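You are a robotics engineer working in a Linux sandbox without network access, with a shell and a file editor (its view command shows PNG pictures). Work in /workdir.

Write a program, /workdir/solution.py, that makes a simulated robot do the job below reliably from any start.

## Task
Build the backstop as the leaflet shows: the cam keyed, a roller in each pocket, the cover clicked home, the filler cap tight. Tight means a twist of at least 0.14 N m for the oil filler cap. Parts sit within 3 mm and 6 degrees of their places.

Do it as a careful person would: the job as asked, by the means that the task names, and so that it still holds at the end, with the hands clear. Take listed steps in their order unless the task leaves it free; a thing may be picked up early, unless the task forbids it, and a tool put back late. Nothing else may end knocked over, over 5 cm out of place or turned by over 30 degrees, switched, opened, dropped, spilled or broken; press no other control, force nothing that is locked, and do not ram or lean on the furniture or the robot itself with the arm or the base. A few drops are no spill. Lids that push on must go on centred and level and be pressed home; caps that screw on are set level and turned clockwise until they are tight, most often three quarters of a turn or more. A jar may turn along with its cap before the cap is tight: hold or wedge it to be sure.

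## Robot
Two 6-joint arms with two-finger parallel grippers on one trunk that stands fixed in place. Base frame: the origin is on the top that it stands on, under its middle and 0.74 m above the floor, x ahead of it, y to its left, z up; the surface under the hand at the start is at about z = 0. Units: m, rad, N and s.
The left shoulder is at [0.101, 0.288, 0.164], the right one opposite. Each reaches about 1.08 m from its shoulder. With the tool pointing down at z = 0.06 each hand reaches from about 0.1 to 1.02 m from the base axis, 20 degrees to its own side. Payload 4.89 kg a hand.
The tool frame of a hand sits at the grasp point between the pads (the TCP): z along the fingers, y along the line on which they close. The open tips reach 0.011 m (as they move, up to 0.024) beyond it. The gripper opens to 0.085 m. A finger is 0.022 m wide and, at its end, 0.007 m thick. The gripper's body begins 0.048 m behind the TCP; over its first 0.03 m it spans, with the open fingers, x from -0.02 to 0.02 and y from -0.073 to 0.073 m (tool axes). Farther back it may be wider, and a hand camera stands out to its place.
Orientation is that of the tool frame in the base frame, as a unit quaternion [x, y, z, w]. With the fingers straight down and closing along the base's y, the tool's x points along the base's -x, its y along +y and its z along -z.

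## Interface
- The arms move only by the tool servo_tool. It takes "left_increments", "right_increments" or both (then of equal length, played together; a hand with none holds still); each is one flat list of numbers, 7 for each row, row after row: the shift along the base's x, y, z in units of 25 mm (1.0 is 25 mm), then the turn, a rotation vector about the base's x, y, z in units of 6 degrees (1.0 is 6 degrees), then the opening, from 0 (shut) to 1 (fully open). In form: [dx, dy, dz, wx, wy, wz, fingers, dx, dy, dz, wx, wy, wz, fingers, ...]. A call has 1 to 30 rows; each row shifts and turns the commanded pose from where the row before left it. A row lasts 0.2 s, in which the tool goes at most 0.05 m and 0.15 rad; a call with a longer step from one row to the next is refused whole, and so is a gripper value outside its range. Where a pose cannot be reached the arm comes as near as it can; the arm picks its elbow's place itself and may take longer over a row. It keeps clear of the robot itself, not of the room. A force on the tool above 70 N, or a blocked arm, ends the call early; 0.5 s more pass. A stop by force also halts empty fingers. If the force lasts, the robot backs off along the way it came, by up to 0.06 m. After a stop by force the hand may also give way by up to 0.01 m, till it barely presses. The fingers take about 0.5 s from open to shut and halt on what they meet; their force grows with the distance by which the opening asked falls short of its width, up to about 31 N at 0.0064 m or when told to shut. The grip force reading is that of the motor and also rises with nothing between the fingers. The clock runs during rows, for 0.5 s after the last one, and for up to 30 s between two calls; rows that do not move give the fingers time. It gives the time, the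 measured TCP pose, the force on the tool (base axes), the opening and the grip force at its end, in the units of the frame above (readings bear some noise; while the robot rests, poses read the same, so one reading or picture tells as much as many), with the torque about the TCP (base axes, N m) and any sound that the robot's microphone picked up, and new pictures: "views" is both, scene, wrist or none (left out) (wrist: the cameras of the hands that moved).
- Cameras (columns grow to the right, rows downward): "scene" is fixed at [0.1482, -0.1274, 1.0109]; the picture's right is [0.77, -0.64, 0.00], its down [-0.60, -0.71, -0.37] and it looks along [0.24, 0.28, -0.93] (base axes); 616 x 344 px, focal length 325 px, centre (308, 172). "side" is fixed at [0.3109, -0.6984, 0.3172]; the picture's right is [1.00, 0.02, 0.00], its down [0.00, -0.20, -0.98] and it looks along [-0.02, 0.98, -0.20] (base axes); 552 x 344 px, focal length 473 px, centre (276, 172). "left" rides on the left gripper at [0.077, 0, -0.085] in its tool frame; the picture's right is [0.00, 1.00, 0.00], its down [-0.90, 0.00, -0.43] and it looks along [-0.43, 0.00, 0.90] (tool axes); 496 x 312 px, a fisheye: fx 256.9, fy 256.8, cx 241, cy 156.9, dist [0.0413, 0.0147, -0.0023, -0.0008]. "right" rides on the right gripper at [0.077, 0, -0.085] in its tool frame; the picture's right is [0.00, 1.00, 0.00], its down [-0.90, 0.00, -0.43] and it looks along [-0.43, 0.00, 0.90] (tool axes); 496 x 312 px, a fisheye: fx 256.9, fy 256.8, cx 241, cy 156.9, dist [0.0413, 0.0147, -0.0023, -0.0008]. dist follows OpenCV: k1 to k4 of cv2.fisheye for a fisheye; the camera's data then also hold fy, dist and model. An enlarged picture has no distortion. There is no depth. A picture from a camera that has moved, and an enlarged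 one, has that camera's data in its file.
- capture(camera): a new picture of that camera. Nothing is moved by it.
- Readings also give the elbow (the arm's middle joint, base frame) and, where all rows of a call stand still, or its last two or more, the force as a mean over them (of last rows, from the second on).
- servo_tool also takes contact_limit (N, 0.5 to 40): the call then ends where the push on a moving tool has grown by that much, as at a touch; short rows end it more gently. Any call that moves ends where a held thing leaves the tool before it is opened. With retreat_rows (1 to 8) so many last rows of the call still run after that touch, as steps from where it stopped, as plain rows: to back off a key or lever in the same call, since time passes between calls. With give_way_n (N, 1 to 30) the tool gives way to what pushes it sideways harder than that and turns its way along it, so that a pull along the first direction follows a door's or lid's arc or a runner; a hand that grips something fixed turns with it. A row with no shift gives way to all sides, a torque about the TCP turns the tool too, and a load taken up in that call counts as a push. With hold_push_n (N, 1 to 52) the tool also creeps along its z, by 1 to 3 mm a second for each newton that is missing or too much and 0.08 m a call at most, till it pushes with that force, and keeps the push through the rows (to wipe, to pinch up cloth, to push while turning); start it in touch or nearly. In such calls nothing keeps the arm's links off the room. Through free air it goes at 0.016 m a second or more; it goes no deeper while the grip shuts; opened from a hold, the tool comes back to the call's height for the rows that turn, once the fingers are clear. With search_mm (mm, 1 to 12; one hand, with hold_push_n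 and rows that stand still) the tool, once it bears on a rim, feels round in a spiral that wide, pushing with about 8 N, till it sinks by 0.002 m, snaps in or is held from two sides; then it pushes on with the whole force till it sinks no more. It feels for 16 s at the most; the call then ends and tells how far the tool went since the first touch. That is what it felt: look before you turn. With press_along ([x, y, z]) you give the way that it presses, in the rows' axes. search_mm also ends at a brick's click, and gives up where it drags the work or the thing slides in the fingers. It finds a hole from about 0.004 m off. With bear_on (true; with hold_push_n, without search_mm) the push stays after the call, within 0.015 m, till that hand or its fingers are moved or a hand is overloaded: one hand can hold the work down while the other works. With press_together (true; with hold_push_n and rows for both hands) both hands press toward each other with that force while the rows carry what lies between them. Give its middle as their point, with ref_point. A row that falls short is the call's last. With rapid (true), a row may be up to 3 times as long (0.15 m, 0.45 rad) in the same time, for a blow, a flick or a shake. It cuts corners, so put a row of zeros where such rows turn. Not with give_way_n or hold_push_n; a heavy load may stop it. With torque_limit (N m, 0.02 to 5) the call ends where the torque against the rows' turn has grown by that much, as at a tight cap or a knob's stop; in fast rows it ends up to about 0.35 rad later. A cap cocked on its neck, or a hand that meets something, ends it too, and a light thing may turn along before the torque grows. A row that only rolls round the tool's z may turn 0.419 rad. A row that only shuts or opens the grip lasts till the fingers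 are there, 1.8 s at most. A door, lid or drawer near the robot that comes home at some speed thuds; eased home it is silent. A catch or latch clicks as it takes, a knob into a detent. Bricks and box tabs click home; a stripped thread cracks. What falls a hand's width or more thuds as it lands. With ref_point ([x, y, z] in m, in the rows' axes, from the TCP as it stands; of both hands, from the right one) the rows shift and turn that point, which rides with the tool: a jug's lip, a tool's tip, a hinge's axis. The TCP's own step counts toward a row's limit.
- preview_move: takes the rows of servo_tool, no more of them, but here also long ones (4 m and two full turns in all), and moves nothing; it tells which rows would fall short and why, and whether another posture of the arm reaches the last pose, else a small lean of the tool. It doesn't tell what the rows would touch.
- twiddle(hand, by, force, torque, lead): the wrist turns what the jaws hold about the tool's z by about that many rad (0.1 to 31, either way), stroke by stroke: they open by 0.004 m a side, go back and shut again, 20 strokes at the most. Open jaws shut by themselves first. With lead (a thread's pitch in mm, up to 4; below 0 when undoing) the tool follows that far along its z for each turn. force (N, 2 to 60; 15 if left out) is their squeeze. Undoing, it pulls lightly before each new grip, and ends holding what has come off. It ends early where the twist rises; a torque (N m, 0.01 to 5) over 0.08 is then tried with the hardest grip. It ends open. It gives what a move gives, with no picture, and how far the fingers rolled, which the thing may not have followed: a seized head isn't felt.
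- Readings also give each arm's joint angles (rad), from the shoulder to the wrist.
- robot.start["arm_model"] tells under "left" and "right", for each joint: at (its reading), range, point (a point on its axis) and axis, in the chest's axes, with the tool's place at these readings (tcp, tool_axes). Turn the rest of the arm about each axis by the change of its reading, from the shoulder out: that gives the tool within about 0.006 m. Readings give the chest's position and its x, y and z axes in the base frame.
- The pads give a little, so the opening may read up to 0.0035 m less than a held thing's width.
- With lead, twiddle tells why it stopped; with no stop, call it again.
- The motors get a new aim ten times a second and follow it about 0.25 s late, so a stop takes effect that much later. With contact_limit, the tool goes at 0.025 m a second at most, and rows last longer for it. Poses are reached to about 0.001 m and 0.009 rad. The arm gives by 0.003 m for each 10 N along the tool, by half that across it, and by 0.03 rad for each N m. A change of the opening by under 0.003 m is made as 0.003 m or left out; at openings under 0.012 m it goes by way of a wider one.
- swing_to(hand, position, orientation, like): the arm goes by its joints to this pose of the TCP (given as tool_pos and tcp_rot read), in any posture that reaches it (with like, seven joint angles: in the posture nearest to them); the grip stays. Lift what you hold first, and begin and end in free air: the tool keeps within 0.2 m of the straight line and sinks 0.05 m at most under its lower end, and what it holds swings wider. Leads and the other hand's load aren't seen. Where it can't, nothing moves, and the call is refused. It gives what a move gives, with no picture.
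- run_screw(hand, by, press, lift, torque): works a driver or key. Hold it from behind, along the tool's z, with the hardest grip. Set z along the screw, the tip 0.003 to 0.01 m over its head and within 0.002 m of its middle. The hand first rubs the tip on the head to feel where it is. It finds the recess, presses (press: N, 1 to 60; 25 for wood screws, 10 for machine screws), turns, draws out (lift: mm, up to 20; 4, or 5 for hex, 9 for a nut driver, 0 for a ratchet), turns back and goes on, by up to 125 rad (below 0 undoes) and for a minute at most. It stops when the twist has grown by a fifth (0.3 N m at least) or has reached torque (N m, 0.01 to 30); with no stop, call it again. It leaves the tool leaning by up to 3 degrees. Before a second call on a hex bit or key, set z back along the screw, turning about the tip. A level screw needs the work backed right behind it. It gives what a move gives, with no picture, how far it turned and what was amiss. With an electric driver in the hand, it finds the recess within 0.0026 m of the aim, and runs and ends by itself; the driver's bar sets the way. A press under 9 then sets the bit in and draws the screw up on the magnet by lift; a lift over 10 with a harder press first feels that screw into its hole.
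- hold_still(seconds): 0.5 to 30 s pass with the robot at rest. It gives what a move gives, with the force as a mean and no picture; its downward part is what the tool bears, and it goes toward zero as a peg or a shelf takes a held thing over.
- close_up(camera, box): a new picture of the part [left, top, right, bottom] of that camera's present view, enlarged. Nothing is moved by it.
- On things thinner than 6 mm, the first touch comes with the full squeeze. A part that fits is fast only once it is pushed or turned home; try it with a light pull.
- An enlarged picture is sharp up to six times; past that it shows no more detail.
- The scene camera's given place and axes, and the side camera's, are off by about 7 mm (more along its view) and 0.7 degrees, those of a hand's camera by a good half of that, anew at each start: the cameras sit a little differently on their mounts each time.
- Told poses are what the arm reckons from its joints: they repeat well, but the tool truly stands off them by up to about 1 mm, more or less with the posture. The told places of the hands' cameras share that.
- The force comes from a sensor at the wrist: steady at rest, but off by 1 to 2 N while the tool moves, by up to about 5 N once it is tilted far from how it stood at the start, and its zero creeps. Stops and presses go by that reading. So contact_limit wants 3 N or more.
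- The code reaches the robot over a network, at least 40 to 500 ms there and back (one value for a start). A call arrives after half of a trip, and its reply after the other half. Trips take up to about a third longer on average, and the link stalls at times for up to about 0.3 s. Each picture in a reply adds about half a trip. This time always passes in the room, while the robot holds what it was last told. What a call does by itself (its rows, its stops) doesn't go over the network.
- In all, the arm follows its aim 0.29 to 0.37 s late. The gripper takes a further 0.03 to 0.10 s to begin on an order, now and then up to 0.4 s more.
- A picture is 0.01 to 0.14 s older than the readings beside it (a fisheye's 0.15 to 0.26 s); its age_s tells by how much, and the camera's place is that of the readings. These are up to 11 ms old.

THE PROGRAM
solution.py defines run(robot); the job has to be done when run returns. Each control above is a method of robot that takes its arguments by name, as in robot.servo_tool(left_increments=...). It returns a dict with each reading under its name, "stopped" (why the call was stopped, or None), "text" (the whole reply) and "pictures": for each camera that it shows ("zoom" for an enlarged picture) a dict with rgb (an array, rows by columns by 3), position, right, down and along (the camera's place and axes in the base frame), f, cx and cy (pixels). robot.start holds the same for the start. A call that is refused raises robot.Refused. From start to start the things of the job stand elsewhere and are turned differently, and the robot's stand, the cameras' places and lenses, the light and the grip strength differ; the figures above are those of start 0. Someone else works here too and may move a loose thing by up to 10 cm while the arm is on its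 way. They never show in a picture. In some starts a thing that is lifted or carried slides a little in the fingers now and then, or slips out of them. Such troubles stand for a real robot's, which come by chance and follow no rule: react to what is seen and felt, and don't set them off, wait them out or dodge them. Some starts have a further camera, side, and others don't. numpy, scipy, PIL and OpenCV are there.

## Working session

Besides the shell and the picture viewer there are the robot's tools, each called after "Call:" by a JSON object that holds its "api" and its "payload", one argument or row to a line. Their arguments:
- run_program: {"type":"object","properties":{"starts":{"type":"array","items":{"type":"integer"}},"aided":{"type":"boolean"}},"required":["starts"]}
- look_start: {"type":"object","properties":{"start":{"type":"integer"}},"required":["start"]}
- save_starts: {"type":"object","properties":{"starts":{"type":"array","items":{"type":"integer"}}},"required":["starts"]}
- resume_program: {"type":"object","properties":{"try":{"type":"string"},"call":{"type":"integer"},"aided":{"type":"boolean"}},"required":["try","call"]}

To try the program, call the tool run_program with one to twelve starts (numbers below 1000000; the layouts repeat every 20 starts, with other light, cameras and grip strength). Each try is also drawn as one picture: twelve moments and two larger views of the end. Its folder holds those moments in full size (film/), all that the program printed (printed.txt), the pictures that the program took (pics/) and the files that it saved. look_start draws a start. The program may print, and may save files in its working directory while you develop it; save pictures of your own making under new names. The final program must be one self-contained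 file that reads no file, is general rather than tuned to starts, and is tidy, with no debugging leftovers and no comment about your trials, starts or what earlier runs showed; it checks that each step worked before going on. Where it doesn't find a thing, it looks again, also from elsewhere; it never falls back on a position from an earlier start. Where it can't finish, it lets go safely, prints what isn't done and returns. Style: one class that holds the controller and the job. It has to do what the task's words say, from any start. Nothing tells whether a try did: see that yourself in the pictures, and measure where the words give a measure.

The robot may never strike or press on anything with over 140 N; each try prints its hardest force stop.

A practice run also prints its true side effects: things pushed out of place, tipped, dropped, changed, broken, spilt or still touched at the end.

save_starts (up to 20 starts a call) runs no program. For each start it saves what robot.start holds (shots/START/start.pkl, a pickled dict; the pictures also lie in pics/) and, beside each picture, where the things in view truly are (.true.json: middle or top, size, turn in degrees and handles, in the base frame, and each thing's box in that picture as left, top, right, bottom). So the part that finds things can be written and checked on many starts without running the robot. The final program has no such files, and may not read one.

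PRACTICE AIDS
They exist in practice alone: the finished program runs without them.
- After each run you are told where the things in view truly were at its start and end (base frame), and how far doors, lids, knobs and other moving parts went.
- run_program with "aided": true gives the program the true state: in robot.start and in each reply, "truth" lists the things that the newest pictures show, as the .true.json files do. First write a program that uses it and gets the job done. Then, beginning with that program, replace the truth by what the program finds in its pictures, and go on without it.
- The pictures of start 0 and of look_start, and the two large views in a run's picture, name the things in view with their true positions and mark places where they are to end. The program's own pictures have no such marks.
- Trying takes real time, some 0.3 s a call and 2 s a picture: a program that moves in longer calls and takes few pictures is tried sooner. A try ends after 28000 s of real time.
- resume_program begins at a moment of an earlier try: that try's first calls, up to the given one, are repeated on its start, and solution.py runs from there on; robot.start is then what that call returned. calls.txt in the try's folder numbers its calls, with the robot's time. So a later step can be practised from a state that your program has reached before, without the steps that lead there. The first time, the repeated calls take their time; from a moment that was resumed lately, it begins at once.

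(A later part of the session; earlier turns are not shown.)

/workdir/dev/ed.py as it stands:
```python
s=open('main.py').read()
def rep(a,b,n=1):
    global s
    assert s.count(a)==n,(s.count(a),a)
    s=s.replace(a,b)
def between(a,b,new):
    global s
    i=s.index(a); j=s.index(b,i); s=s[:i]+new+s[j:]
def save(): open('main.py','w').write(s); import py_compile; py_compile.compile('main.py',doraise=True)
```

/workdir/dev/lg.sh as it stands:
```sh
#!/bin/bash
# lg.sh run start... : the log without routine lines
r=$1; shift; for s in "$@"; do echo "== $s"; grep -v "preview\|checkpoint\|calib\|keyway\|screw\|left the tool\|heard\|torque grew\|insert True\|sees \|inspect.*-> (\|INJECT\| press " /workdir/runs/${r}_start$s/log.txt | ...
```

```bash
cd /workdir/dev; sed -n 850,1263p main.py
```

```text
        if found.name == "cam":
            middle = self.heading(arm, self.housing)
            yaws = [yaw for yaw in yaws if abs(wrap(yaw + self.keyway - found.angle - middle)) < self.YAW_RANGE - 10]
        return {holding(hold, found.at, found.foot, yaw): hold for yaw in yaws}

    def tipped_grasps(self, arm, found):
        """The same for a tipped part: it is taken across its axis, so that a tilt stands it up."""
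        part, grasps = self.PARTS[found.name], {}
        for forward, tilt in product((1, -1), range(-40, 61, 5)):
            yaw = wrap(found.angle + 90 - 90 * forward, self.heading(arm, found.at))
            tip = found.tip * (forward if found.name == "cap" else np.sign(tilt))
            lowest = (24 * MM - 11j * MM * np.sign(tilt)) * turn(tilt)
            offset = 21 * MM * turn(tilt)               # from the part's middle to the TCP: up + i * forward
            offset += max(0.0, lowest.real + MM - part.width / 2 - offset.real)
            if tip and -40 <= tilt - tip <= 60:
                upright = offset / turn(tip)
                pose = Pose(found.at + offset.imag * turn(yaw), part.width / 2 + offset.real, yaw, tilt)
                grasps[pose] = Hold(-upright.imag, part.middle + upright.real, tilt - tip)
        return grasps

    def pick(self, arm, found):
        """Take a part from above and lift it. It is only pinched if it is tipped and hemmed in, if its
        footing isn't plain, or after two misses. Tells whether it is in the hand."""
        part, misses = self.PARTS[found.name], len(self.missed(found.at))
        self.forget(found.name, found.at)
        length, local = part.middle if found.tip else part.width / 2, (self.places() - found.at) / turn(found.angle)
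        if found.tip:
            footprint = (abs(local.real) < length + 3 * MM) & (abs(local.imag) < part.width / 2 + 2.5 * MM)
        else:
            footprint = abs(local) < part.radius + 3 * MM
        self.mat |= footprint & (found.foot == 0)
        room, opening = self.room(footprint), part.width + part.play
        grasps = {} if found.foot is None else (self.tipped_grasps if found.tip else self.upright_grasps)(arm, found)
        hemmed_in = bool(found.tip) and max(self.clearance(arm, pose, opening, room) for pose in grasps) < 0
        if grasps and hemmed_in == (misses >= 2):
            goal = self.choose(arm, [[pose._replace(z=pose.z + 0.025), pose] for pose in grasps], opening, 0.01, room)[1]
            self.grasp(arm, found, goal, grasps[goal])
        else:
            corners = np.add.outer([-length, length], [-0.5j * part.width, 0.5j * part.width]).ravel()
            self.pinch(arm, found.name, found.at + corners * turn(found.angle))
        if not arm.load and misses < 3:
            self.expect(found.name, found.at, 0.55)
        return arm.load is not None

    def grasp(self, arm, found, goal, hold):
        part = self.PARTS[found.name]
        arm.opening = part.width + part.play
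        self.approach(arm, goal._replace(z=goal.z + 0.025))
        if self.lower(arm, goal.z, 6) < goal.z + 1.5 * MM:
            self.grip(arm, 0.0)
            if abs(self.reading(arm, "opening") - part.width) < 2.5 * MM:
                pose = self.measured(arm)
                hold = Hold(hold.ahead + ((goal.at - pose.at) / turn(pose.yaw)).real, hold.below + pose.z - goal.z, hold.tilt)
                arm.load = Load(found.name, part.width, part.width - 2.5 * MM, part.radius, hold,
                                ready=not found.tip, angle=found.angle - pose.yaw)
            else:
                self.grip(arm, part.width + part.play)
        if not arm.load:
            self.misses.append((found.at, goal.yaw))
        self.shift(arm, rise=0.03, step=0.01)

    def plan_pinch(self, arm, name, points):
        """The pose at which the fingers get deepest on both sides of a stray part, and its width there."""
        at, options = points.mean(), []
        edge = np.r_[np.linspace(-12, 12, 7) + 24.5j, 12 + 1j * np.arange(0, 24, 4), -12 + 1j * np.arange(0, 24, 4)] * MM
        for yaw, tilt in product(self.yaws(arm, at, 15), (0, 35)):
            extent = np.ptp(((points - at) / turn(yaw)).imag)
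            width = min(extent, self.PARTS[name].span)
            sweep = np.outer([1, -1], np.linspace(width / 2 - 2 * MM, width / 2 + 14 * MM, 8)).ravel()
            fingers = orientation(Pose(0, 0, yaw, tilt)).apply([(e.real, y, e.imag) for e in edge for y in sweep])
            places, heights = fingers[:, 0] + 1j * fingers[:, 1], fingers[:, 2]
            deepest = places[heights < heights.min() + 0.1 * MM].mean()
            again = sum(abs(wrap(yaw - other, period=180)) < 25 for other in self.missed(at))
            for aside in np.arange(-8, 9, 2) * MM:
                place = at + aside * turn(yaw) - deepest
                pose = Pose(place, (self.ground(place + places) - heights).max() + 0.5 * MM, yaw, tilt)
                cost = pose.z + heights.min() + 0.3 * extent + (0.4 + tilt / 30) * abs(aside) + (tilt / 7 + 8 * again) * MM
                options.append((cost + 2e-6 * abs(yaw - arm.pose.yaw), pose, width))
        widths, room = {pose: width for _, pose, width in sorted(options, key=lambda option: option[0])}, self.room()
        clear = ([pose._replace(z=pose.z + 0.045), pose] for pose, width in widths.items()
                 if self.clearance(arm, pose, width + 12 * MM, room, fingers=False) > 0)
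        pose = self.first_reachable(arm, clear)[1]
        return pose, widths[pose]

    def plan_overturn(self, arm, name, points):
        """The same for a cam or cover that may lie the wrong way up: the tool is tilted so far that the
        opposite tilt turns it over. The cover is taken by its wall, the cam across its widest."""
        at, spread = points.mean(), elongation(points)
        asides, z, width = ((-12 + 32j, -12 - 32j), 0.038, 0.028) if name == "cover" else ((-3,), 0.031, 0.07)
        poses = [Pose(at + aside * MM * turn(yaw), self.ground(at) + z, yaw, self.OVERTURN[0])
                 for yaw, aside in product(self.yaws(arm, at, 10), asides)
                 if name == "cover" or abs(spread) < 0.12 or (spread / turn(2 * yaw)).real < -0.9 * abs(spread)]
        room = self.room(abs(self.places() - at) < self.PARTS[name].radius + 0.012)
        options = [[pose._replace(z=pose.z + 0.045), pose] for pose in poses
                   if self.clearance(arm, pose, width + 12 * MM, room, fingers=False) > 0]
        return self.choose(arm, options, width + 12 * MM, 0.01, room)[1], width

    def pinch(self, arm, name, points):
        """Take hold of a stray part anyhow, only to move it to a free spot. Tells whether it is in the hand.
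        A cam or cover that lies flat on the mat and yet can't be made out is to be turned over."""
        overturn = False
        if name in ("cam", "cover"):
            points = self.whole(name, points)
            overturn = (len(self.missed(points.mean())) + self.lies_on_mat(points)) % 2 == 1
        at = points.mean()
        goal, width = (self.plan_overturn if overturn else self.plan_pinch)(arm, name, points)
        arm.opening = opening = width + 12 * MM
        self.approach(arm, goal._replace(z=goal.z + 0.045))
        if self.lower(arm, goal.z, 5) > goal.z + 1.5 * MM:
            self.shift(arm, rise=self.finger_reach(width) - self.finger_reach(opening) + self.LEAST_SHIFT + width / 30)
        self.grip(arm, 0.0)
        stuck = self.reading(arm, "opening") < 4 * MM or self.shift(arm, rise=0.04, step=5 * MM, contact_limit=20)
        if stuck or self.reading(arm, "opening") < 4 * MM:
            self.misses.append((at, goal.yaw))
            self.grip(arm, opening)
            self.shift(arm, rise=0.04, step=0.01)
        else:
            hold = Hold((at - goal.at) / turn(goal.yaw), 0.05, self.OVERTURN[1] if overturn else goal.tilt)
            radius = max(self.PARTS[name].radius, 0.018)
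            arm.load = Load(name, self.reading(arm, "opening"), 4 * MM, radius, hold, overturned=overturn)
        return arm.load is not None

    @staticmethod
    def shedding(pose):
        """Where to draw back to, so that a part that was turned over slides off the fingers."""
        return Pose(pose.at + 0.085 * turn(pose.yaw), 0.032, pose.yaw, 20.0)

    def let_go(self, arm, play):
        load, arm.load = arm.load, None
        self.grip(arm, min(load.width + play, self.FULL_OPENING))
        if load.overturned:
            self.move(arm, self.shedding(arm.pose), step=5 * MM, swing=4.0, contact_limit=15)
        self.shift(arm, rise=0.03, step=0.01)

    def put_down(self, arm):
        """Stand the held part on a bare spot of the mat near by, to be taken afresh from there."""
        def clear(pose):
            return self.clearance(arm, pose, load.width, room) > 0.008

        load, room = arm.load, self.room()
        places, space = self.places()[::12, ::12], room[::12, ::12] - load.radius
        spots = (space > 0.03) & (abs(places - arm.base) > 0.28) & (abs(places.imag) < 0.4) & (places.real > 0.12)
        order = np.argsort((abs(places - arm.pose.at) - 2 * np.minimum(space, 0.06))[spots])
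        for at in places[spots][order][:60]:
            goals = [holding(load.hold, at, 0, yaw) for yaw in self.yaws(arm, at, 20)]
            options = [[goal._replace(z=goal.z + 0.02), goal] for goal in goals if clear(goal._replace(z=goal.z - 0.015))
                       and (not load.overturned or clear(self.shedding(goal)))]
            with suppress(self.OutOfReach):
                above, goal = self.choose(arm, options, load.width, 0.025, room)
                self.make_way(arm, at)
                self.travel(arm, above)
                self.lower(arm, goal.z - 0.035, 4)
                self.let_go(arm, 12 * MM)
                self.expect(load.name, at, 2.0)
                return
        raise RuntimeError(f"there is no room to put the {load.name} down")

    def take(self, name):
        """Find a part and pick it up. Gives the arm that holds it."""
        for at, points in islice(self.search(name), 40):
            for arm in self.arms_for(at):
                with suppress(self.OutOfReach):
                    found = self.inspect(arm, name, at)
                    if found and (found.foot is not None or points is not None):
                        self.pick(arm, found)
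                    elif points is not None and self.free[self.cells(points)].mean() < 0.7:
                        self.pinch(arm, name, points)
                    if arm.load:
                        return arm
                    break
        raise RuntimeError(f"no {name} was found within reach")

    def fetch(self, name):
        """Get a part into a hand, upright; one that has fallen is stood up first. Gives the arm."""
        for _ in range(8):
            arm = self.take(name)
            if arm.load.ready:
                return arm
            self.put_down(arm)
        raise RuntimeError(f"the {name} won't stand up")

    def insert(self, arm, at, yaw, start, seat, slack, force):
        """Bring the held part over its place and lower its foot from `start` to `seat`, feeling round
        where it bears more than `slack` too early. Tells whether it got there."""
        above, goal = (holding(arm.load.hold, at, foot, yaw) for foot in (start, seat))
        for aside in (0, *(0.9 * MM * turn(yaw + np.array([0, 180, 90, 270])))):
            self.approach(arm, above._replace(at=above.at + aside))
            if self.lower(arm, goal.z, force) < goal.z + slack:
                return True
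            self.move(arm, arm.pose._replace(z=above.z), step=0.01)
        return False

    def press(self, arm, at, yaw, top, force, opening=0.0):
        """Press with the fingertips on something whose top should be at this height. Gives how much
        higher it is."""
        level = top + self.finger_reach(opening)
        self.travel(arm, Pose(at, level + 0.025, yaw))
        self.grip(arm, opening)
        height = self.lower(arm, level - force / self.STIFFNESS - 2 * MM, force)
        self.shift(arm, rise=0.025, step=0.01)
        return height - level

    # ------------------------------------------------------------------ the job

    def get_bearings(self):
        for arm in self.arms:
            self.move(arm, arm.pose._replace(z=max(arm.pose.z, 0.36)))
        for arm in sorted(self.arms, key=lambda arm: -arm.side * arm.pose.at.imag):
            self.park(arm)
        views = self.survey()
        for arm in self.arms:
            chroma = np.concatenate([view.chroma[::8, ::8].ravel() for view in views if view.arm is arm])
            green = chroma[(chroma.real > 0.04) & (chroma.imag > 0.04)]
            arm.mat = complex(np.median(green.real), np.median(green.imag))
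        found = [(share, at) for view in views for share, at, _ in self.matches(view, self.HOUSING, view.at, 0.2, MM, 0.6)
                 if self.mat_around(view, at, 25 * MM, 0.045) < 0.3 < self.mat_around(view, at, 0.095, 0.0)]
        if not found:
            raise RuntimeError("the housing wasn't found")
        self.housing = max(found, key=lambda match: match[0])[1]
        self.map_bench(views)
        from_above = [view for arm in self.arms[::-1] for view in self.calibrate(arm)[::3]]
        self.housing = np.mean([arm.housing for arm in self.arms])
        self.keyway = self.find_keyway(from_above)
        self.map_bench(views)
        for view in views:
            self.first_views[view.arm.name, view.at] = view
            self.spot(view)

    def map_bench(self, views):
        """Map the bare mat. Where it ends ahead, the leaflet's slope begins."""
        self.mat[:] = False
        for view in views:
            self.update_map(view)
        mat = ndimage.binary_opening(self.mat, np.ones((7, 7))) | (abs(self.places() - self.housing) < 0.07)
        ends = np.where(mat, self.places().real, -1).max(axis=0)
        self.leaflet = ndimage.minimum_filter1d(np.where(ends > 0.35, ends, 0.6), 15)

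    def install(self, name, put_in, secure):
        """Fetch a part, put it in and make sure of it. One that won't go in is taken afresh."""
        before, self.misses = self.overview(self.at_work), []
        for _ in range(8):
            with suppress(self.Dropped):
                arm = self.fetch(name)
                with suppress(self.OutOfReach):
                    put_in(arm)
                if arm.load:
                    self.put_down(arm)
                elif secure(arm):
                    return
            self.clear_housing(name, before)
            if secure(self.at_work):
                return
        raise RuntimeError(f"the {name} didn't go in")

    def clear_housing(self, name, before):
        """Move a part that has fallen onto the housing or its plate to a free spot."""
        arm = before.arm
        for _ in range(8):
            strays = self.strays(name, before, self.overview(arm), 0.1)
            strays = [points for points in strays if not self.lies_on_mat(points)]
            if not strays:
                return
            with suppress(self.Dropped, self.OutOfReach):
                if self.pinch(arm, name, strays[0]):
                    self.put_down(arm)
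                    return self.make_way(arm, self.housing)

    def put_cam(self, arm):
        yaw = wrap(self.keyway - arm.load.angle, self.heading(arm, self.housing))
        if self.insert(arm, arm.housing, yaw, 60 * MM, 16 * MM, 8 * MM, 8):
            self.let_go(arm, 7 * MM)

    def secure_cam(self, arm):
        return self.sees(arm, self.CAM, 18 * MM, arm.housing, 2 * MM, self.keyway + np.arange(-6, 7))

    def key_yaw(self, arm):
        """The yaw nearest to the present one at which the fingers close across the keyway."""
        middle = self.heading(arm, self.housing)
        yaws = [yaw for yaw in wrap(self.keyway + np.array([0, 180]), middle) if abs(yaw - middle) < self.YAW_RANGE]
        return min(yaws, key=lambda yaw: abs(yaw - arm.pose.yaw))

    def put_key(self, arm):
        seat = arm.housing + self.KEY_SEAT * turn(self.keyway)
        if self.insert(arm, seat, self.key_yaw(arm), 60 * MM, 31 * MM, 10 * MM, 5):
            self.let_go(arm, 6 * MM)

    def secure_key(self, arm):
        self.stack = 60 * MM
        beside = arm.housing + (self.KEY_SEAT + 9 * MM) * turn(self.keyway)     # so as to miss the shaft
        return any(abs(self.press(arm, beside, self.key_yaw(arm), 59.7 * MM, force)) < 2 * MM for force in (12, 25))

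    def roller_seat(self, arm, pocket):
        return arm.housing + self.ROLLER_SEAT * turn(self.keyway + pocket)

    def put_roller(self, arm):
        self.pockets.sort(key=lambda pocket: abs(self.roller_seat(arm, pocket) - arm.pose.at))
        seat = self.roller_seat(arm, self.pockets[0])
        inward = np.angle(arm.housing - seat, deg=True)
        for skew in sorted(range(-20, 21, 5), key=abs):
            yaw = wrap(inward + skew, self.heading(arm, self.housing))
            foot = (22.4 + 0.08 * abs(skew)) * MM
            if self.reachable(arm, [holding(arm.load.hold, seat, z, yaw) for z in (0.06, foot)]):
                if self.insert(arm, seat, yaw, 50 * MM, foot, 3 * MM, 5):
                    self.let_go(arm, 4 * MM)
                return

    def secure_roller(self, arm):
        for pocket in self.pockets:
            if self.sees(arm, self.ROLLER_TOP, 18.5 * MM, self.roller_seat(arm, pocket), 3 * MM):
                self.pockets.remove(pocket)
                return True
        return False

    def free_yaw(self, arm):
        return np.clip(arm.pose.yaw, *self.yaws(arm, self.housing)[[0, -1]])

    def put_cover(self, arm):
        if self.insert(arm, arm.housing, self.free_yaw(arm), 63 * MM, 45.3 * MM, 4 * MM, 10):
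            self.let_go(arm, 10 * MM)

    def secure_cover(self, arm):
        self.stack = 73 * MM
        return self.sees(arm, self.COVER, 45.5 * MM, arm.housing, 3 * MM) and self.click_home(arm, 0.0)

    def click_home(self, arm, opening):
        """Press on the cover's hub till its catch is heard."""
        for force in (38, 40, 40):
            if not self.latched:
                self.press(arm, arm.housing, self.free_yaw(arm), 71.3 * MM, force, opening)
        return self.latched

    def twist(self, arm):
        """The torque against a clockwise turn, at rest."""
        self.call(self.robot.hold_still, seconds=0.5)
        return self.reading(arm, "torque")[2]

    def screw(self, arm):
        """Give the cap three quarters of a turn under a light push. Tells whether it was braked."""
        self.shift(arm, rise=-7 / self.STIFFNESS)
        return self.shift(arm, yaw=-270, swing=9.1, torque_limit=0.07)

    def put_cap(self, arm):
        if self.insert(arm, arm.housing, self.heading(arm, self.housing) + 135, 77 * MM, 65 * MM, 5.5 * MM, 4):
            self.screw(arm)
            self.let_go(arm, 10 * MM)

    def tighten(self, arm, zero):
        """Turn on in short steps till the cap is hard on its seat. Gives the twist that it took."""
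        self.shift(arm, rise=-6 / self.STIFFNESS)
        twists = [0.0, 0.0]
        while len(twists) < 14 and np.median(twists[-3:]) < 1.7 * self.TIGHT:
            self.shift(arm, yaw=-4.0, swing=1.5)
            twists.append(self.reading(arm, "torque")[2] - zero)
        return np.median(twists[-3:])

    def secure_cap(self, arm):
        """Screw the cap in, stroke by stroke, and tighten it once it is braked."""
        self.stack = 93 * MM
        view = self.look_down(arm, arm.housing, 0.04)
        if np.mean(self.sample(view, view.chroma.real, arm.housing + 12 * MM * turn(np.arange(36) * 10), 0.09) < -0.3) < 0.8:
            return False
        width, start = self.PARTS["cap"].width, Pose(arm.housing, 102 * MM, self.heading(arm, self.housing) + 135)
        self.travel(arm, start._replace(z=0.125))
        braked = tight = False
        for _ in range(12):
            arm.opening = width + 10 * MM
            self.move(arm, *[start._replace(z=start.z + 6 * MM)] * 2, swing=22)
            for rise in (3 * MM, 0):
                self.trim(arm, 0.7)
                self.move(arm, *[start._replace(z=start.z + rise)] * 2)
            zero = np.mean([self.twist(arm) for _ in range(3)])
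            self.grip(arm, width + 2 * MM)
            self.grip(arm, 0.0)
            if braked:
                braked, tight = False, self.tighten(arm, zero) > 1.3 * self.TIGHT
            else:
                braked = self.screw(arm) or self.twist(arm) - zero > 0.11
            self.grip(arm, width + 10 * MM)
            self.move(arm, arm.pose._replace(z=start.z + 6 * MM))
            if tight:
                break
        if not self.click_home(arm, width + 10 * MM):
            raise RuntimeError("the cover has come off its catch")
        if not tight or self.press(arm, arm.housing, self.free_yaw(arm), 86.8 * MM, 6) > 2 * MM:
            raise RuntimeError("the cap won't screw home")
        return True

    def withdraw(self):
        """Put down whatever is held and take the hands clear."""
        for arm in sorted(self.arms, key=lambda arm: arm is not self.at_work):
            with suppress(RuntimeError, self.robot.Refused):
                if arm.load:
                    self.put_down(arm)
            with suppress(RuntimeError, self.robot.Refused):
                if not arm.load:
                    self.grip(arm, max(arm.opening, 0.04))
                self.park(arm, arm.stowed)

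    def run(self):
        steps = [("cam", self.put_cam, self.secure_cam), ("key", self.put_key, self.secure_key),
                 *[("roller", self.put_roller, self.secure_roller)] * len(self.POCKETS),
                 ("cover", self.put_cover, self.secure_cover), ("cap", self.put_cap, self.secure_cap)]
        try:
            self.get_bearings()
            while steps:
                self.install(*steps[0])
                del steps[0]
        except Exception as error:
            print(f"Not done: {', '.join(step[0] for step in steps)} ({error}).")
        self.withdraw()


def run(robot):
    BackstopBuilder(robot).run()
```

Call:
{"api": "run_program", "payload": {
  "starts": [436,437,438,439,446,447],
  "aided": true
}}

```text
start 436: the program ran to its end; ended at 1891 s after 1191 calls; force stops 0; side effects: none; picture: runs/043_start436/film.png
truly, at the start (base frame, m): star cam middle [0.168, -0.01, 0.017], turned -56.0 degrees; black shaft key middle [0.38, 0.165, 0.022], turned -90.0 degrees; clutch roller middle [0.315, -0.158, 0.013], turned 150.0 degrees; clutch roller middle [0.24, 0.027, 0.013], turned -28.0 degrees; clutch roller middle [0.17, 0.115, 0.013], turned 118.0 degrees; clutch roller middle [0.446, -0.111, 0.013], turned -169.0 degrees; clutch roller middle [0.206, -0.142, 0.013], turned 177.0 degrees; backstop cover middle [0.212, 0.284, 0.014], turned 8.0 degrees; oil filler cap middle [0.414, 0.179, 0.012], turned 79.0 degrees; masking tape middle [0.59, -0.355, 0.013], turned -90.0 degrees; backstop leaflet middle [0.582, 0.044, 0.133], turned -87.0 degrees; wire brush middle [0.61, 0.445, 0.02], turned -110.0 degrees
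truly, at the end (base frame, m): star cam middle [0.339, 0.045, 0.035], turned -90.0 degrees; black shaft key middle [0.328, 0.045, 0.042], turned -90.0 degrees; clutch roller middle [0.316, 0.029, 0.031], turned -175.0 degrees; clutch roller middle [0.043, 0.041, 0.006], turned 160.0 degrees; clutch roller middle [0.317, 0.062, 0.031], turned 34.0 degrees; clutch roller middle [0.349, 0.017, 0.031], turned -128.0 degrees; clutch roller middle [0.35, 0.072, 0.031], turned 40.0 degrees; backstop cover middle [0.212, 0.284, 0.014], turned 8.0 degrees; oil filler cap middle [0.414, 0.179, 0.012], turned 79.0 degrees; masking tape middle [0.59, -0.355, 0.013], turned -90.0 degrees
Not done: roller, cover, cap (no roller was found within reach).

start 437: the program ran to its end; ended at 997 s after 649 calls; force stops 0; side effects: stop roller3 is still touched; picture: runs/043_start437/film.png
truly, at the start (base frame, m): star cam middle [0.179, 0.183, 0.017], turned 11.0 degrees; black shaft key middle [0.43, 0.215, 0.022], turned -90.0 degrees; clutch roller middle [0.158, -0.182, 0.013], turned 45.0 degrees; clutch roller middle [0.26, 0.045, 0.013], turned 54.0 degrees; clutch roller middle [0.486, -0.073, 0.013], turned -79.0 degrees; clutch roller middle [0.517, 0.04, 0.013], turned -124.0 degrees; clutch roller middle [0.271, 0.002, 0.013], turned -24.0 degrees; backstop cover middle [0.324, 0.39, 0.014], turned -47.0 degrees; oil filler cap middle [0.511, 0.164, 0.012], turned 126.0 degrees; backstop leaflet middle [0.655, 0.125, 0.133], turned -92.0 degrees; masking tape middle [0.64, -0.305, 0.013], turned -90.0 degrees; wire brush middle [0.66, 0.495, 0.02], turned -110.0 degrees
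truly, at the end (base frame, m): star cam middle [0.389, 0.095, 0.035], turned -90.0 degrees; black shaft key middle [0.377, 0.095, 0.042], turned -91.0 degrees; clutch roller middle [0.367, 0.078, 0.031], turned 84.0 degrees; clutch roller middle [0.302, 0.061, 0.006], turned 77.0 degrees; clutch roller middle [0.399, 0.068, 0.031], turned -12.0 degrees; clutch roller middle [0.421, 0.497, 0.335], turned 158.0 degrees; clutch roller middle [0.271, 0.001, 0.006], turned 34.0 degrees; backstop cover middle [0.324, 0.39, 0.014], turned -47.0 degrees; oil filler cap middle [0.511, 0.164, 0.012], turned 126.0 degrees; wire brush middle [0.66, 0.495, 0.02], turned -110.0 degrees
Not done: roller, roller, roller, cover, cap (there is no room to put the roller down).

start 438: the program ran to its end; ended at 644 s after 452 calls; force stops 0; side effects: stop roller3 is still touched; picture: runs/043_start438/film.png
truly, at the start (base frame, m): star cam middle [0.219, 0.1, 0.017], turned -50.0 degrees; black shaft key middle [0.43, 0.115, 0.022], turned -90.0 degrees; clutch roller middle [0.473, 0.129, 0.006], turned -95.0 degrees; clutch roller middle [0.304, -0.096, 0.013], turned -158.0 degrees; clutch roller middle [0.198, -0.227, 0.013], turned -123.0 degrees; clutch roller middle [0.365, -0.122, 0.013], turned -99.0 degrees; clutch roller middle [0.395, -0.108, 0.013], turned 92.0 degrees; backstop cover middle [0.36, 0.265, 0.014], turned -77.0 degrees; oil filler cap middle [0.399, -0.235, 0.012], turned 137.0 degrees; backstop leaflet middle [0.607, -0.108, 0.133], turned -98.0 degrees; wire brush middle [0.66, 0.395, 0.02], turned -110.0 degrees; masking tape middle [0.64, -0.405, 0.013], turned -90.0 degrees
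truly, at the end (base frame, m): star cam middle [0.389, -0.005, 0.035], turned -89.0 degrees; black shaft key middle [0.378, -0.005, 0.042], turned -89.0 degrees; clutch roller middle [0.473, 0.129, 0.006], turned -95.0 degrees; clutch roller middle [0.322, -0.093, 0.006], turned 108.0 degrees; clutch roller middle [0.198, -0.227, 0.013], turned -123.0 degrees; clutch roller middle [0.42, 0.496, 0.335], turned 73.0 degrees; clutch roller middle [0.398, -0.032, 0.031], turned -161.0 degrees; backstop cover middle [0.36, 0.265, 0.014], turned -77.0 degrees; oil filler cap middle [0.399, -0.235, 0.012], turned 137.0 degrees; masking tape middle [0.64, -0.405, 0.013], turned -90.0 degrees; wire brush middle [0.66, 0.395, 0.02], turned -110.0 degrees
Not done: roller, roller, roller, roller, cover, cap (there is no room to put the roller down).

start 439: the program ran to its end; ended at 486 s after 296 calls; force stops 0; side effects: stop roller0 is still touched; picture: runs/043_start439/film.png
truly, at the start (base frame, m): star cam middle [0.225, -0.059, 0.017], turned 135.0 degrees; black shaft key middle [0.43, 0.215, 0.022], turned -90.0 degrees; clutch roller middle [0.495, 0.089, 0.013], turned -34.0 degrees; clutch roller middle [0.464, 0.079, 0.013], turned -28.0 degrees; clutch roller middle [0.228, 0.174, 0.013], turned 143.0 degrees; clutch roller middle [0.419, -0.115, 0.013], turned 171.0 degrees; clutch roller middle [0.161, -0.165, 0.013], turned 146.0 degrees; backstop cover middle [0.288, 0.246, 0.014], turned 84.0 degrees; oil filler cap middle [0.489, 0.204, 0.012], turned 134.0 degrees; wire brush middle [0.66, 0.495, 0.02], turned -110.0 degrees; backstop leaflet middle [0.656, 0.126, 0.133], turned -91.0 degrees; masking tape middle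 [0.64, -0.305, 0.013], turned -90.0 degrees
truly, at the end (base frame, m): star cam middle [0.389, 0.095, 0.035], turned -90.0 degrees; black shaft key middle [0.377, 0.095, 0.042], turned -90.0 degrees; clutch roller middle [0.42, 0.496, 0.335], turned 107.0 degrees; clutch roller middle [0.464, 0.079, 0.013], turned -28.0 degrees; clutch roller middle [0.368, 0.113, 0.031], turned 102.0 degrees; clutch roller middle [0.419, -0.115, 0.013], turned 171.0 degrees; clutch roller middle [0.161, -0.165, 0.013], turned 146.0 degrees; backstop cover middle [0.288, 0.246, 0.014], turned 84.0 degrees; oil filler cap middle [0.489, 0.204, 0.012], turned 134.0 degrees; wire brush middle [0.66, 0.495, 0.02], turned -110.0 degrees
Not done: roller, roller, roller, roller, cover, cap (there is no room to put the roller down).

start 446: the program ran to its end; ended at 1471 s after 899 calls; force stops 0; side effects: stop roller0 is still touched; picture: runs/043_start446/film.png
truly, at the start (base frame, m): star cam middle [0.352, 0.269, 0.017], turned -56.0 degrees; black shaft key middle [0.43, 0.215, 0.022], turned -90.0 degrees; clutch roller middle [0.386, 0.192, 0.013], turned 123.0 degrees; clutch roller middle [0.359, -0.298, 0.013], turned -15.0 degrees; clutch roller middle [0.51, 0.137, 0.013], turned -158.0 degrees; clutch roller middle [0.24, -0.199, 0.013], turned -53.0 degrees; clutch roller middle [0.487, 0.077, 0.013], turned 141.0 degrees; backstop cover middle [0.474, 0.356, 0.014], turned 161.0 degrees; oil filler cap middle [0.209, 0.172, 0.012], turned 13.0 degrees; backstop leaflet middle [0.641, 0.063, 0.133], turned -89.0 degrees; wire brush middle [0.66, 0.495, 0.02], turned -110.0 degrees
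truly, at the end (base frame, m): star cam middle [0.389, 0.095, 0.035], turned -90.0 degrees; black shaft key middle [0.377, 0.095, 0.042], turned 90.0 degrees; clutch roller middle [0.421, 0.497, 0.335], turned -72.0 degrees; clutch roller middle [0.404, -0.037, 0.006], turned 86.0 degrees; clutch roller middle [0.419, 0.095, 0.031], turned -101.0 degrees; clutch roller middle [0.367, 0.079, 0.031], turned -18.0 degrees; clutch roller middle [0.532, 0.071, 0.006], turned 91.0 degrees; backstop cover middle [0.474, 0.356, 0.014], turned 161.0 degrees; oil filler cap middle [0.209, 0.172, 0.012], turned 13.0 degrees; wire brush middle [0.66, 0.495, 0.02], turned -110.0 degrees
Not done: roller, roller, roller, cover, cap (there is no room to put the roller down).

start 447: the program ran to its end; ended at 1886 s after 1037 calls; force stops 0; side effects: stop roller2 is still touched; picture: runs/043_start447/film.png
truly, at the start (base frame, m): star cam middle [0.075, 0.119, 0.017], turned -58.0 degrees; black shaft key middle [0.33, 0.165, 0.022], turned -90.0 degrees; clutch roller middle [0.369, 0.213, 0.013], turned 39.0 degrees; clutch roller middle [0.383, -0.145, 0.013], turned 48.0 degrees; clutch roller middle [0.095, -0.145, 0.013], turned -88.0 degrees; clutch roller middle [0.142, -0.293, 0.013], turned -54.0 degrees; clutch roller middle [0.244, -0.374, 0.013], turned 94.0 degrees; backstop cover middle [0.398, 0.365, 0.014], turned 122.0 degrees; oil filler cap middle [0.333, -0.057, 0.012], turned 103.0 degrees; backstop leaflet middle [0.532, 0.021, 0.133], turned -90.0 degrees; masking tape middle [0.54, -0.355, 0.013], turned -90.0 degrees; wire brush middle [0.56, 0.445, 0.02], turned -110.0 degrees
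truly, at the end (base frame, m): star cam middle [0.289, 0.045, 0.035], turned -90.0 degrees; clutch roller middle [0.316, 0.046, 0.041], turned 174.0 degrees; clutch roller middle [0.299, 0.018, 0.031], turned -164.0 degrees; clutch roller middle [0.42, 0.495, 0.336], turned -93.0 degrees; clutch roller middle [0.266, 0.028, 0.031], turned -24.0 degrees; clutch roller middle [0.29, -0.03, 0.006], turned 82.0 degrees; backstop cover middle [0.398, 0.365, 0.014], turned 122.0 degrees; oil filler cap middle [0.333, -0.057, 0.012], turned 103.0 degrees; wire brush middle [0.56, 0.445, 0.02], turned -110.0 degrees
Not done: roller, roller, roller, cover, cap (there is no room to put the roller down).
```

```bash
cd /workdir/dev; W=2500 ./lg.sh 043 439 438 | cut -c1-1800; tail -20 ../runs/043_start439/log.txt | cut -c1-200
```

```text
== 439
83 install cam|105 got t0
install key|139 got t0
install roller|188 got t35
install roller|221 got t35|226 DROP|=(29,1) r 30 z 0.055 tilt 68|=(73,-16) r 76 z 0.013 tilt 0|247 pinch roller True at (29,-0) n 1081 tilt 35 z 73 open 0.012|255 down(212,92)t35|293 got t-30|Not done: roller, roller, roller, roller, cover, cap (there is no room to put the roller down).|ine 1255, in run|    self.install(*steps[0])|    ~~~~~~~~~~~~^^^^^^^^^^^|  File "solution.py", line 1372, in install|    s.say('install', name); return super().install(name, *a)|                                   ~~~~~~~~~~~~~~~^^^^^^^^^^|  File "solution.py", line 1092, in install|    arm = self.fetch(name)|  File "solution.py", line 1028, in fetch|    self.put_down(arm)|    ~~~~~~~~~~~~~^^^^^|  File "solution.py", line 1340, in put_down|    h = arm.load.hold; super().put_down(arm); s.say('put_down', c(s.sightings[-1].at), 'tcp z', roun|                       ~~~~~~~~~~~~~~~~^^^^^|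  File "solution.py", line 1005, in put_down|    raise RuntimeError(f"there is no room to put the {load.name} down")|RuntimeError: there is no room to put the roller down||296 end|

== 438
82 install cam|99 got t0|102 DROP|=(-224,-55) r 231 z 0.017 tilt 0|121 no(400,-233)|170 got t0
install key|202 got t0
install roller|235 got t35|239 DROP|=(82,133) r 157 z 0.006 tilt 90|=(-68,-88) r 112 z 0.006 tilt 90|287 got t35
install roller|320 got t35|324 DROP|=(-22,-62) r 66 z 0.016 tilt 90|342 pinch roller False at (-21,-60) n 573 tilt 0 z 41 open 0.0339|=(-30,-54) r 62 z 0.016 tilt 90|357 pinch roller False at (-31,-56) n 479 tilt 0 z 41 open 0.032|=(-29,-54) r 62 z 0.016 tilt 90|376 pinch roller False at (-28,-57) n 487 tilt 35 z 56 open 0.0308|391 pinch roller False at (-28,-57) n 486 tilt 0 z 41 open 0.0269|=(-39,-54) r 67 z 0.016 tilt 90|408 pinch roller True at (-38,-53) n 644 tilt 0 z 35 open 0.0269|414 down(260,20)t0|449 got t-30|Not done: roller, roller, roller, roller, cover, cap (there is no room to put the roller down).|ine 1255, in run|    self.install(*steps[0])|    ~~~~~~~~~~~~^^^^^^^^^^^|  File "solution.py", line 1372, in install|    s.say('install', name); return super().install(name, *a)|                                   ~~~~~~~~~~~~~~~^^^^^^^^^^|  File "solution.py", line 1092, in install|    arm = self.fetch(name)|  File "solution.py", line 1028, in fetch|    self.put_down(arm)|    ~~~~~~~~~~~~~^^^^^|  File "solution.py", line 1340, in put_down|    h = arm.load.hold; super().put_down(arm); s.say('put_down', c(s.sightings[-1].at), 'tcp z', roun|                       ~~~~~~~~~~~~~~~~^^^^^|  File "solution.py", line 1005, in put_down|    raise RuntimeError(f"there is no room to put the {load.name} down")|RuntimeError: there is no room to put the roller down||452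 end|

Not done: roller, roller, roller, roller, cover, cap (there is no room to put the roller down).
ine 1255, in run
    self.install(*steps[0])
    ~~~~~~~~~~~~^^^^^^^^^^^
  File "solution.py", line 1372, in install
    s.say('install', name); return super().install(name, *a)
                                   ~~~~~~~~~~~~~~~^^^^^^^^^^
  File "solution.py", line 1092, in install
    arm = self.fetch(name)
  File "solution.py", line 1028, in fetch
    self.put_down(arm)
    ~~~~~~~~~~~~~^^^^^
  File "solution.py", line 1340, in put_down
    h = arm.load.hold; super().put_down(arm); s.say('put_down', c(s.sightings[-1].at), 'tcp z', round(arm.pose.z * 1000 - 30), 'yaw', round(arm.pose.yaw), 'tilt', round(arm.pose.tilt), 'foot', round((
                       ~~~~~~~~~~~~~~~~^^^^^
  File "solution.py", line 1005, in put_down
    raise RuntimeError(f"there is no room to put the {load.name} down")
RuntimeError: there is no room to put the roller down

[296] t=486 end
```

```bash
cd /workdir/dev; cat e54.py | head -150
```

```text
exec(open('ed.py').read())
rep("solid = (mat < 0.5).astype(np.uint8)","solid = cv2.medianBlur(np.uint8(mat < 0.5), 5)")
rep('''                   (0.004, half + 0.011, tip - 0.040, 0.012), (0.005, min(half + 0.03, 0.058), -0.05, 0.015),
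                   (0.005, 0.055, -0.08, 0.016)]''','''                   (0.004, half + 0.011, tip - 0.040, 0.012), (0.008, min(half + 0.024, 0.058), -0.03, 0.012),
                   (0.005, min(half + 0.03, 0.058), -0.05, 0.015), (0.005, 0.055, -0.08, 0.016)]''')
rep("if 0.8 < patch.sum() * (step / part.radius) ** 2 < 25 and mat[patch].mean() < 0.85:",
    "if max(45 * MM ** 2, 0.8 * part.radius ** 2) < patch.sum() * step ** 2 < 25 * part.radius ** 2 and mat[patch].mean() < 0.85:")
rep("self.expect(name, points.mean(), 0.51, points)","self.expect(name, points.mean(), 0.95 if self.lies_on_mat(points) else 0.51, points)")
between("    def whole(self, name, points):","    def spot(self",'''    def lies_on_mat(self, points):
        return np.mean(self.ground(points) == 0) > 0.7

    def whole(self, name, points):
        """These places of a stray cam or cover, together with what else the map shows of it."""
        covered = ndimage.binary_opening(~self.free & (self.ground(self.places()) == 0), iterations=2)
        covered[self.cells(points)] = True
        labels, _ = ndimage.label(covered)
        patch = labels == labels[self.cells(points[len(points) // 2])]
        return self.places()[patch] if patch.sum() < (2.1 * self.PARTS[name].radius / self.CELL) ** 2 else points

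''')
rep('''        at = points.mean()
        overturn = name in ("cam", "cover") and (len(self.missed(at)) + (np.mean(self.ground(points) > 0) < 0.05)) % 2
''','''        overturn = False
        if name in ("cam", "cover"):
            points = self.whole(name, points)
            overturn = (len(self.missed(points.mean())) + self.lies_on_mat(points)) % 2 == 1
        at = points.mean()
''')
rep("self.shift(arm, rise=self.finger_reach(width) - self.finger_reach(opening) + self.LEAST_SHIFT)",
    "self.shift(arm, rise=self.finger_reach(width) - self.finger_reach(opening) + self.LEAST_SHIFT + width / 30)")
rep('''                    elif points is not None:
                        self.pinch(arm, name, self.whole(name, points))
''','''                    elif points is not None and self.free[self.cells(points)].mean() < 0.7:
                        self.pinch(arm, name, points)
''')
rep("self.mat |= footprint & bool(found.tip)","self.mat |= footprint & (found.foot == 0)")
rep('''        return self.picture(arm, self.housing, 0.03, 0.105)
''','''        view = self.picture(arm, self.housing, 0.03, 0.105)
        self.update_map(view)
        return view
''')
rep("strays = [points for points in strays if self.ground(points).any()]","strays = [points for points in strays if not self.lies_on_mat(points)]")
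between("    def let_go(self, arm, play):","    def take(self, name):",'''    def let_go(self, arm, play):
        load, arm.load = arm.load, None
        self.grip(arm, min(load.width + play, self.FULL_OPENING))
        if load.overturned:
            self.move(arm, self.shedding(arm.pose), step=5 * MM, swing=4.0, contact_limit=15)
        self.shift(arm, rise=0.03, step=0.01)

    def put_down(self, arm):
        """Stand the held part on a bare spot of the mat near by, to be taken afresh from there."""
        def clear(pose):
            return self.clearance(arm, pose, load.width, room) > 0.008

        load, room = arm.load, self.room()
        places, space = self.places()[::12, ::12], room[::12, ::12] - load.radius
        spots = (space > 0.03) & (abs(places - arm.base) > 0.28) & (abs(places.imag) < 0.4) & (places.real > 0.12)
        order = np.argsort((abs(places - arm.pose.at) - 2 * np.minimum(space, 0.06))[spots])
        for at in places[spots][order][:60]:
            goals = [holding(load.hold, at, 0, yaw) for yaw in self.yaws(arm, at, 20)]
            options = [[goal._replace(z=goal.z + 0.02), goal] for goal in goals if clear(goal._replace(z=goal.z - 0.015))
                       and (not load.overturned or clear(self.shedding(goal)))]
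            with suppress(self.OutOfReach):
                above, goal = self.choose(arm, options, load.width, 0.025, room)
                self.make_way(arm, at)
                self.travel(arm, above)
                self.lower(arm, goal.z - 0.035, 4)
                self.let_go(arm, 12 * MM)
                self.expect(load.name, at, 2.0)
                return
        raise RuntimeError(f"there is no room to put the {load.name} down")

''')
rep('''                arm.load = SimpleNamespace(name=found.name, width=part.width, least=part.width - 2.5 * MM, hold=hold,
                                           radius=part.radius, angle=found.angle - pose.yaw, ready=not found.tip)
''','''                arm.load = Load(found.name, part.width, part.width - 2.5 * MM, part.radius, hold,
                                ready=not found.tip, angle=found.angle - pose.yaw)
''')
rep('''            arm.load = SimpleNamespace(name=name, width=self.reading(arm, "opening"), least=4 * MM, hold=hold,
                                       radius=max(self.PARTS[name].radius, 0.018), ready=False)
''','''            radius = max(self.PARTS[name].radius, 0.018)
            arm.load = Load(name, self.reading(arm, "opening"), 4 * MM, radius, hold, overturned=overturn)
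''')
rep('''Hold = namedtuple("Hold", "ahead below tilt")
''','''Hold = namedtuple("Hold", "ahead below tilt")

# A part in the fingers. It is lost when they close to less than `least`, and `ready` if it can be put in
# as it is held; `angle` is its own, counted from the tool's yaw.
Load = namedtuple("Load", "name width least radius hold ready angle overturned", defaults=(False, 0.0, False))
''')
rep("        except (RuntimeError, self.robot.Refused) as error:\n","        except Exception as error:\n")
save()
```

```bash
cd /workdir/dev; sed -i 's/"preview\\|/"^ \\+~\\|^  File\\|^    [a-z]\\|^ine \\|^RuntimeE\\|preview\\|/' lg.sh; cat lg.sh | tail -1 | cut -c1-200; W=3500 ./lg.sh 043 436 437 446 447
```

```text
r=$1; shift; for s in "$@"; do echo "== $s"; grep -v "^ \+~\|^  File\|^    [a-z]\|^ine \|^RuntimeE\|preview\|checkpoint\|calib\|keyway\|screw\|left the tool\|heard\|torque grew\|insert True\|sees \|in
== 436
82 install cam|104 got t0|107 DROP|=(-112,-115) r 161 z 0.017 tilt 180|158 no(229,-66)|168 pinch cam True at (-110,-111) n 7219 tilt -50 z 31 open 0.0669|175 down(380,-220)t20|195 got t0
install key|225 no(371,-116)|242 got t0
install roller|288 got t35
install roller|322 got t35|326 DROP|=(-296,-3) r 296 z 0.006 tilt 90|370 got t35
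install roller|413 got t35|417 DROP|=(-297,-3) r 297 z 0.006 tilt 90|=(-65,-115) r 133 z 0.017 tilt 89|454 got t35
install roller|480 no(79,251)|489 no(180,16)|494 no(146,10)|501 no(198,-14)|506 no(235,-49)|511 no(232,-84)|516 no(218,-96)|555 no(268,-62)|564 pinch roller False at (-63,-116) n 1090 tilt 2 z 27 open 0.0403|=(-67,-129) r 146 z 0.017 tilt 93|577 no(284,-67)|586 pinch roller True at (-64,-121) n 862 tilt 0 z 41 open 0.0122|592 down(212,-4)t0|606 got t35|610 DROP|=(-96,-18) r 98 z 0.006 tilt 90|634 no(383,169)|645 pinch roller False at (42,123) n 352 tilt 0 z 41 open 0.0269|687 no(278,512)|703 got t-40|710 down(164,20)t50|722 got t35
install roller|757 no(383,170)|766 pinch roller False at (42,122) n 353 tilt 0 z 41 open 0.0259|=(9,27) r 29 z 0.031 tilt 180|808 no(79,252)|817 no(382,169)|828 pinch roller False at (43,122) n 350 tilt 0 z 41 open 0.0269|874 no(481,-173)|917 no(77,251)|926 no(382,170)|934 pinch roller False at (43,122) n 368 tilt 0 z 41 open 0.0288|942 no(377,416)|948 no(316,416)|955 no(174,-38)|960 no(195,-80)|965 no(361,-89)|970 no(385,-89)|975 no(276,-518)|1016 no(267,520)|1025 no(79,251)|1030 no(364,-89)|1039 no(383,169)|1051 pinch roller False at (42,123) n 332 tilt 0 z 49 open 0.0282|1061 no(286,-264)|1069 pinch roller False at (-54,-309) n 116 tilt 0 z 41 open 0.0179|1117 no(307,420)|1123 no(139,-158)|1128 no(487,-171)|1133 no(486,-155)|1176 no(78,251)|1182 no(259,-527)|1187 no(278,-522)|Not done: roller, cover, cap (no roller was found within reach).|Traceback (most recent call last):||1191 end|

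== 437
82 install cam|102 got t0|105 DROP|=(-104,44) r 113 z 0.017 tilt 0|122 no(508,165)|174 got t0
install key|204 got t0|207 DROP|=(36,110) r 117 z 0.034 tilt 0|236 no(420,-63)|309 pinch key True at (35,110) n 4 tilt 0 z 41 open 0.0079|309 got t0|316 down(332,236)t0|331 got t0
install roller|360 got t35|364 DROP|=(-88,-34) r 94 z 0.006 tilt 90|408 got t35|411 DROP|=(94,-26) r 98 z 0.006 tilt 90|456 DROP|=(-119,-94) r 152 z 0.006 tilt 90|505 got t35
install roller|544 got t35
install roller|570 no(194,209)|580 no(423,185)|585 no(208,176)|590 no(291,170)|595 no(265,162)|600 no(284,121)|646 got t-30|Not done: roller, roller, roller, cover, cap (there is no room to put the roller down).||649 end|

== 446
82 install cam|99 got t0|102 DROP|=(-20,120) r 123 z 0.017 tilt 0|120 no(209,174)|159 no(336,235)|179 got t0
install key|212 got t0|215 DROP|=(30,81) r 87 z 0.009 tilt 71|244 no(420,-61)|264 no(321,-216)|305 no(430,217)|316 pinch key False at (41,121) n 287 tilt 0 z 41 open 0.0239|339 pinch key False at (29,96) n 4 tilt 0 z 42 open 0.0209|342 pick key False tilt 0 open 0.0209|354 no(420,-61)|381 no(419,192)|492 no(429,217)|503 pinch key False at (42,120) n 325 tilt 0 z 41 open 0.0248|511 no(420,179)|519 pinch key True at (30,83) n 750 tilt 0 z 25 open 0.0079|525 down(284,212)t0|541 got t-30|549 down(260,116)t60|564 got t0
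install roller|593 got t35|597 DROP|=(-59,111) r 127 z 0.006 tilt 90|645 got t35
install roller|681 got t35|685 DROP|=(142,-24) r 144 z 0.006 tilt 90|729 got t35
install roller|762 got t35|766 DROP|=(14,-132) r 133 z 0.006 tilt 90|796 no(364,296)|801 no(330,291)|807 no(381,267)|812 no(419,182)|817 no(222,176)|822 no(440,163)|829 no(82,-253)|838 no(275,-272)|843 no(484,-513)|896 got t-30|Not done: roller, roller, roller, cover, cap (there is no room to put the roller down).||899 end|

== 447
82 install cam|100 got t0|103 DROP|=(-92,18) r 94 z 0.022 tilt 10|154 no(204,67)|164 pinch cam True at (-86,21) n 7561 tilt -50 z 31 open 0.0597|184 down(428,-268)t20|193 no(428,-268)|232 no(406,-251)|244 pinch cam True at (115,-299) n 7817 tilt -50 z 31 open 0.0671|252 down(380,-388)t20|272 got t0
install key|300 no(322,-116)|315 got t0|318 DROP|=(41,94) r 103 z 0.004 tilt 90|356 no(221,-265)|367 no(267,275)|420 no(332,167)|430 pinch key False at (44,129) n 185 tilt 0 z 41 open 0.0207|438 no(336,142)|449 pinch key False at (40,96) n 448 tilt 0 z 41 open 0.0226|464 no(320,-115)|483 no(221,-265)|533 no(330,165)|545 no(323,-112)|564 no(222,-266)|610 no(332,167)|620 pinch key False at (44,129) n 189 tilt 0 z 41 open 0.0226|635 pinch key True at (41,95) n 4 tilt 0 z 25 open 0.0363|635 got t0|641 down(308,260)t0|658 got t-35|666 down(236,188)t55|681 got t0
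install roller|712 got t35|727 DROP|=(23,10) r 26 z 0.042 tilt 90|747 pinch roller False at (24,11) n 789 tilt 35 z 73 open 0.0378|=(25,0) r 25 z 0.041 tilt 83|766 pinch roller False at (26,2) n 797 tilt 0 z 77 open 0.0402|784 pinch roller False at (26,2) n 818 tilt 0 z 85 open 0.0281|799 pinch roller False at (26,3) n 785 tilt 0 z 85 open 0.0308|848 got t35
install roller|883 got t35|887 DROP|=(25,0) r 25 z 0.041 tilt 82|=(-127,30) r 131 z 0.006 tilt 90|934 got t35
install roller|968 got t35|973 DROP|=(-0,-75) r 75 z 0.006 tilt 90|1003 no(265,514)|1008 no(269,272)|1013 no(90,147)|1034 got t-30|Not done: roller, roller, roller, cover, cap (there is no room to put the roller down).||1037 end|
```

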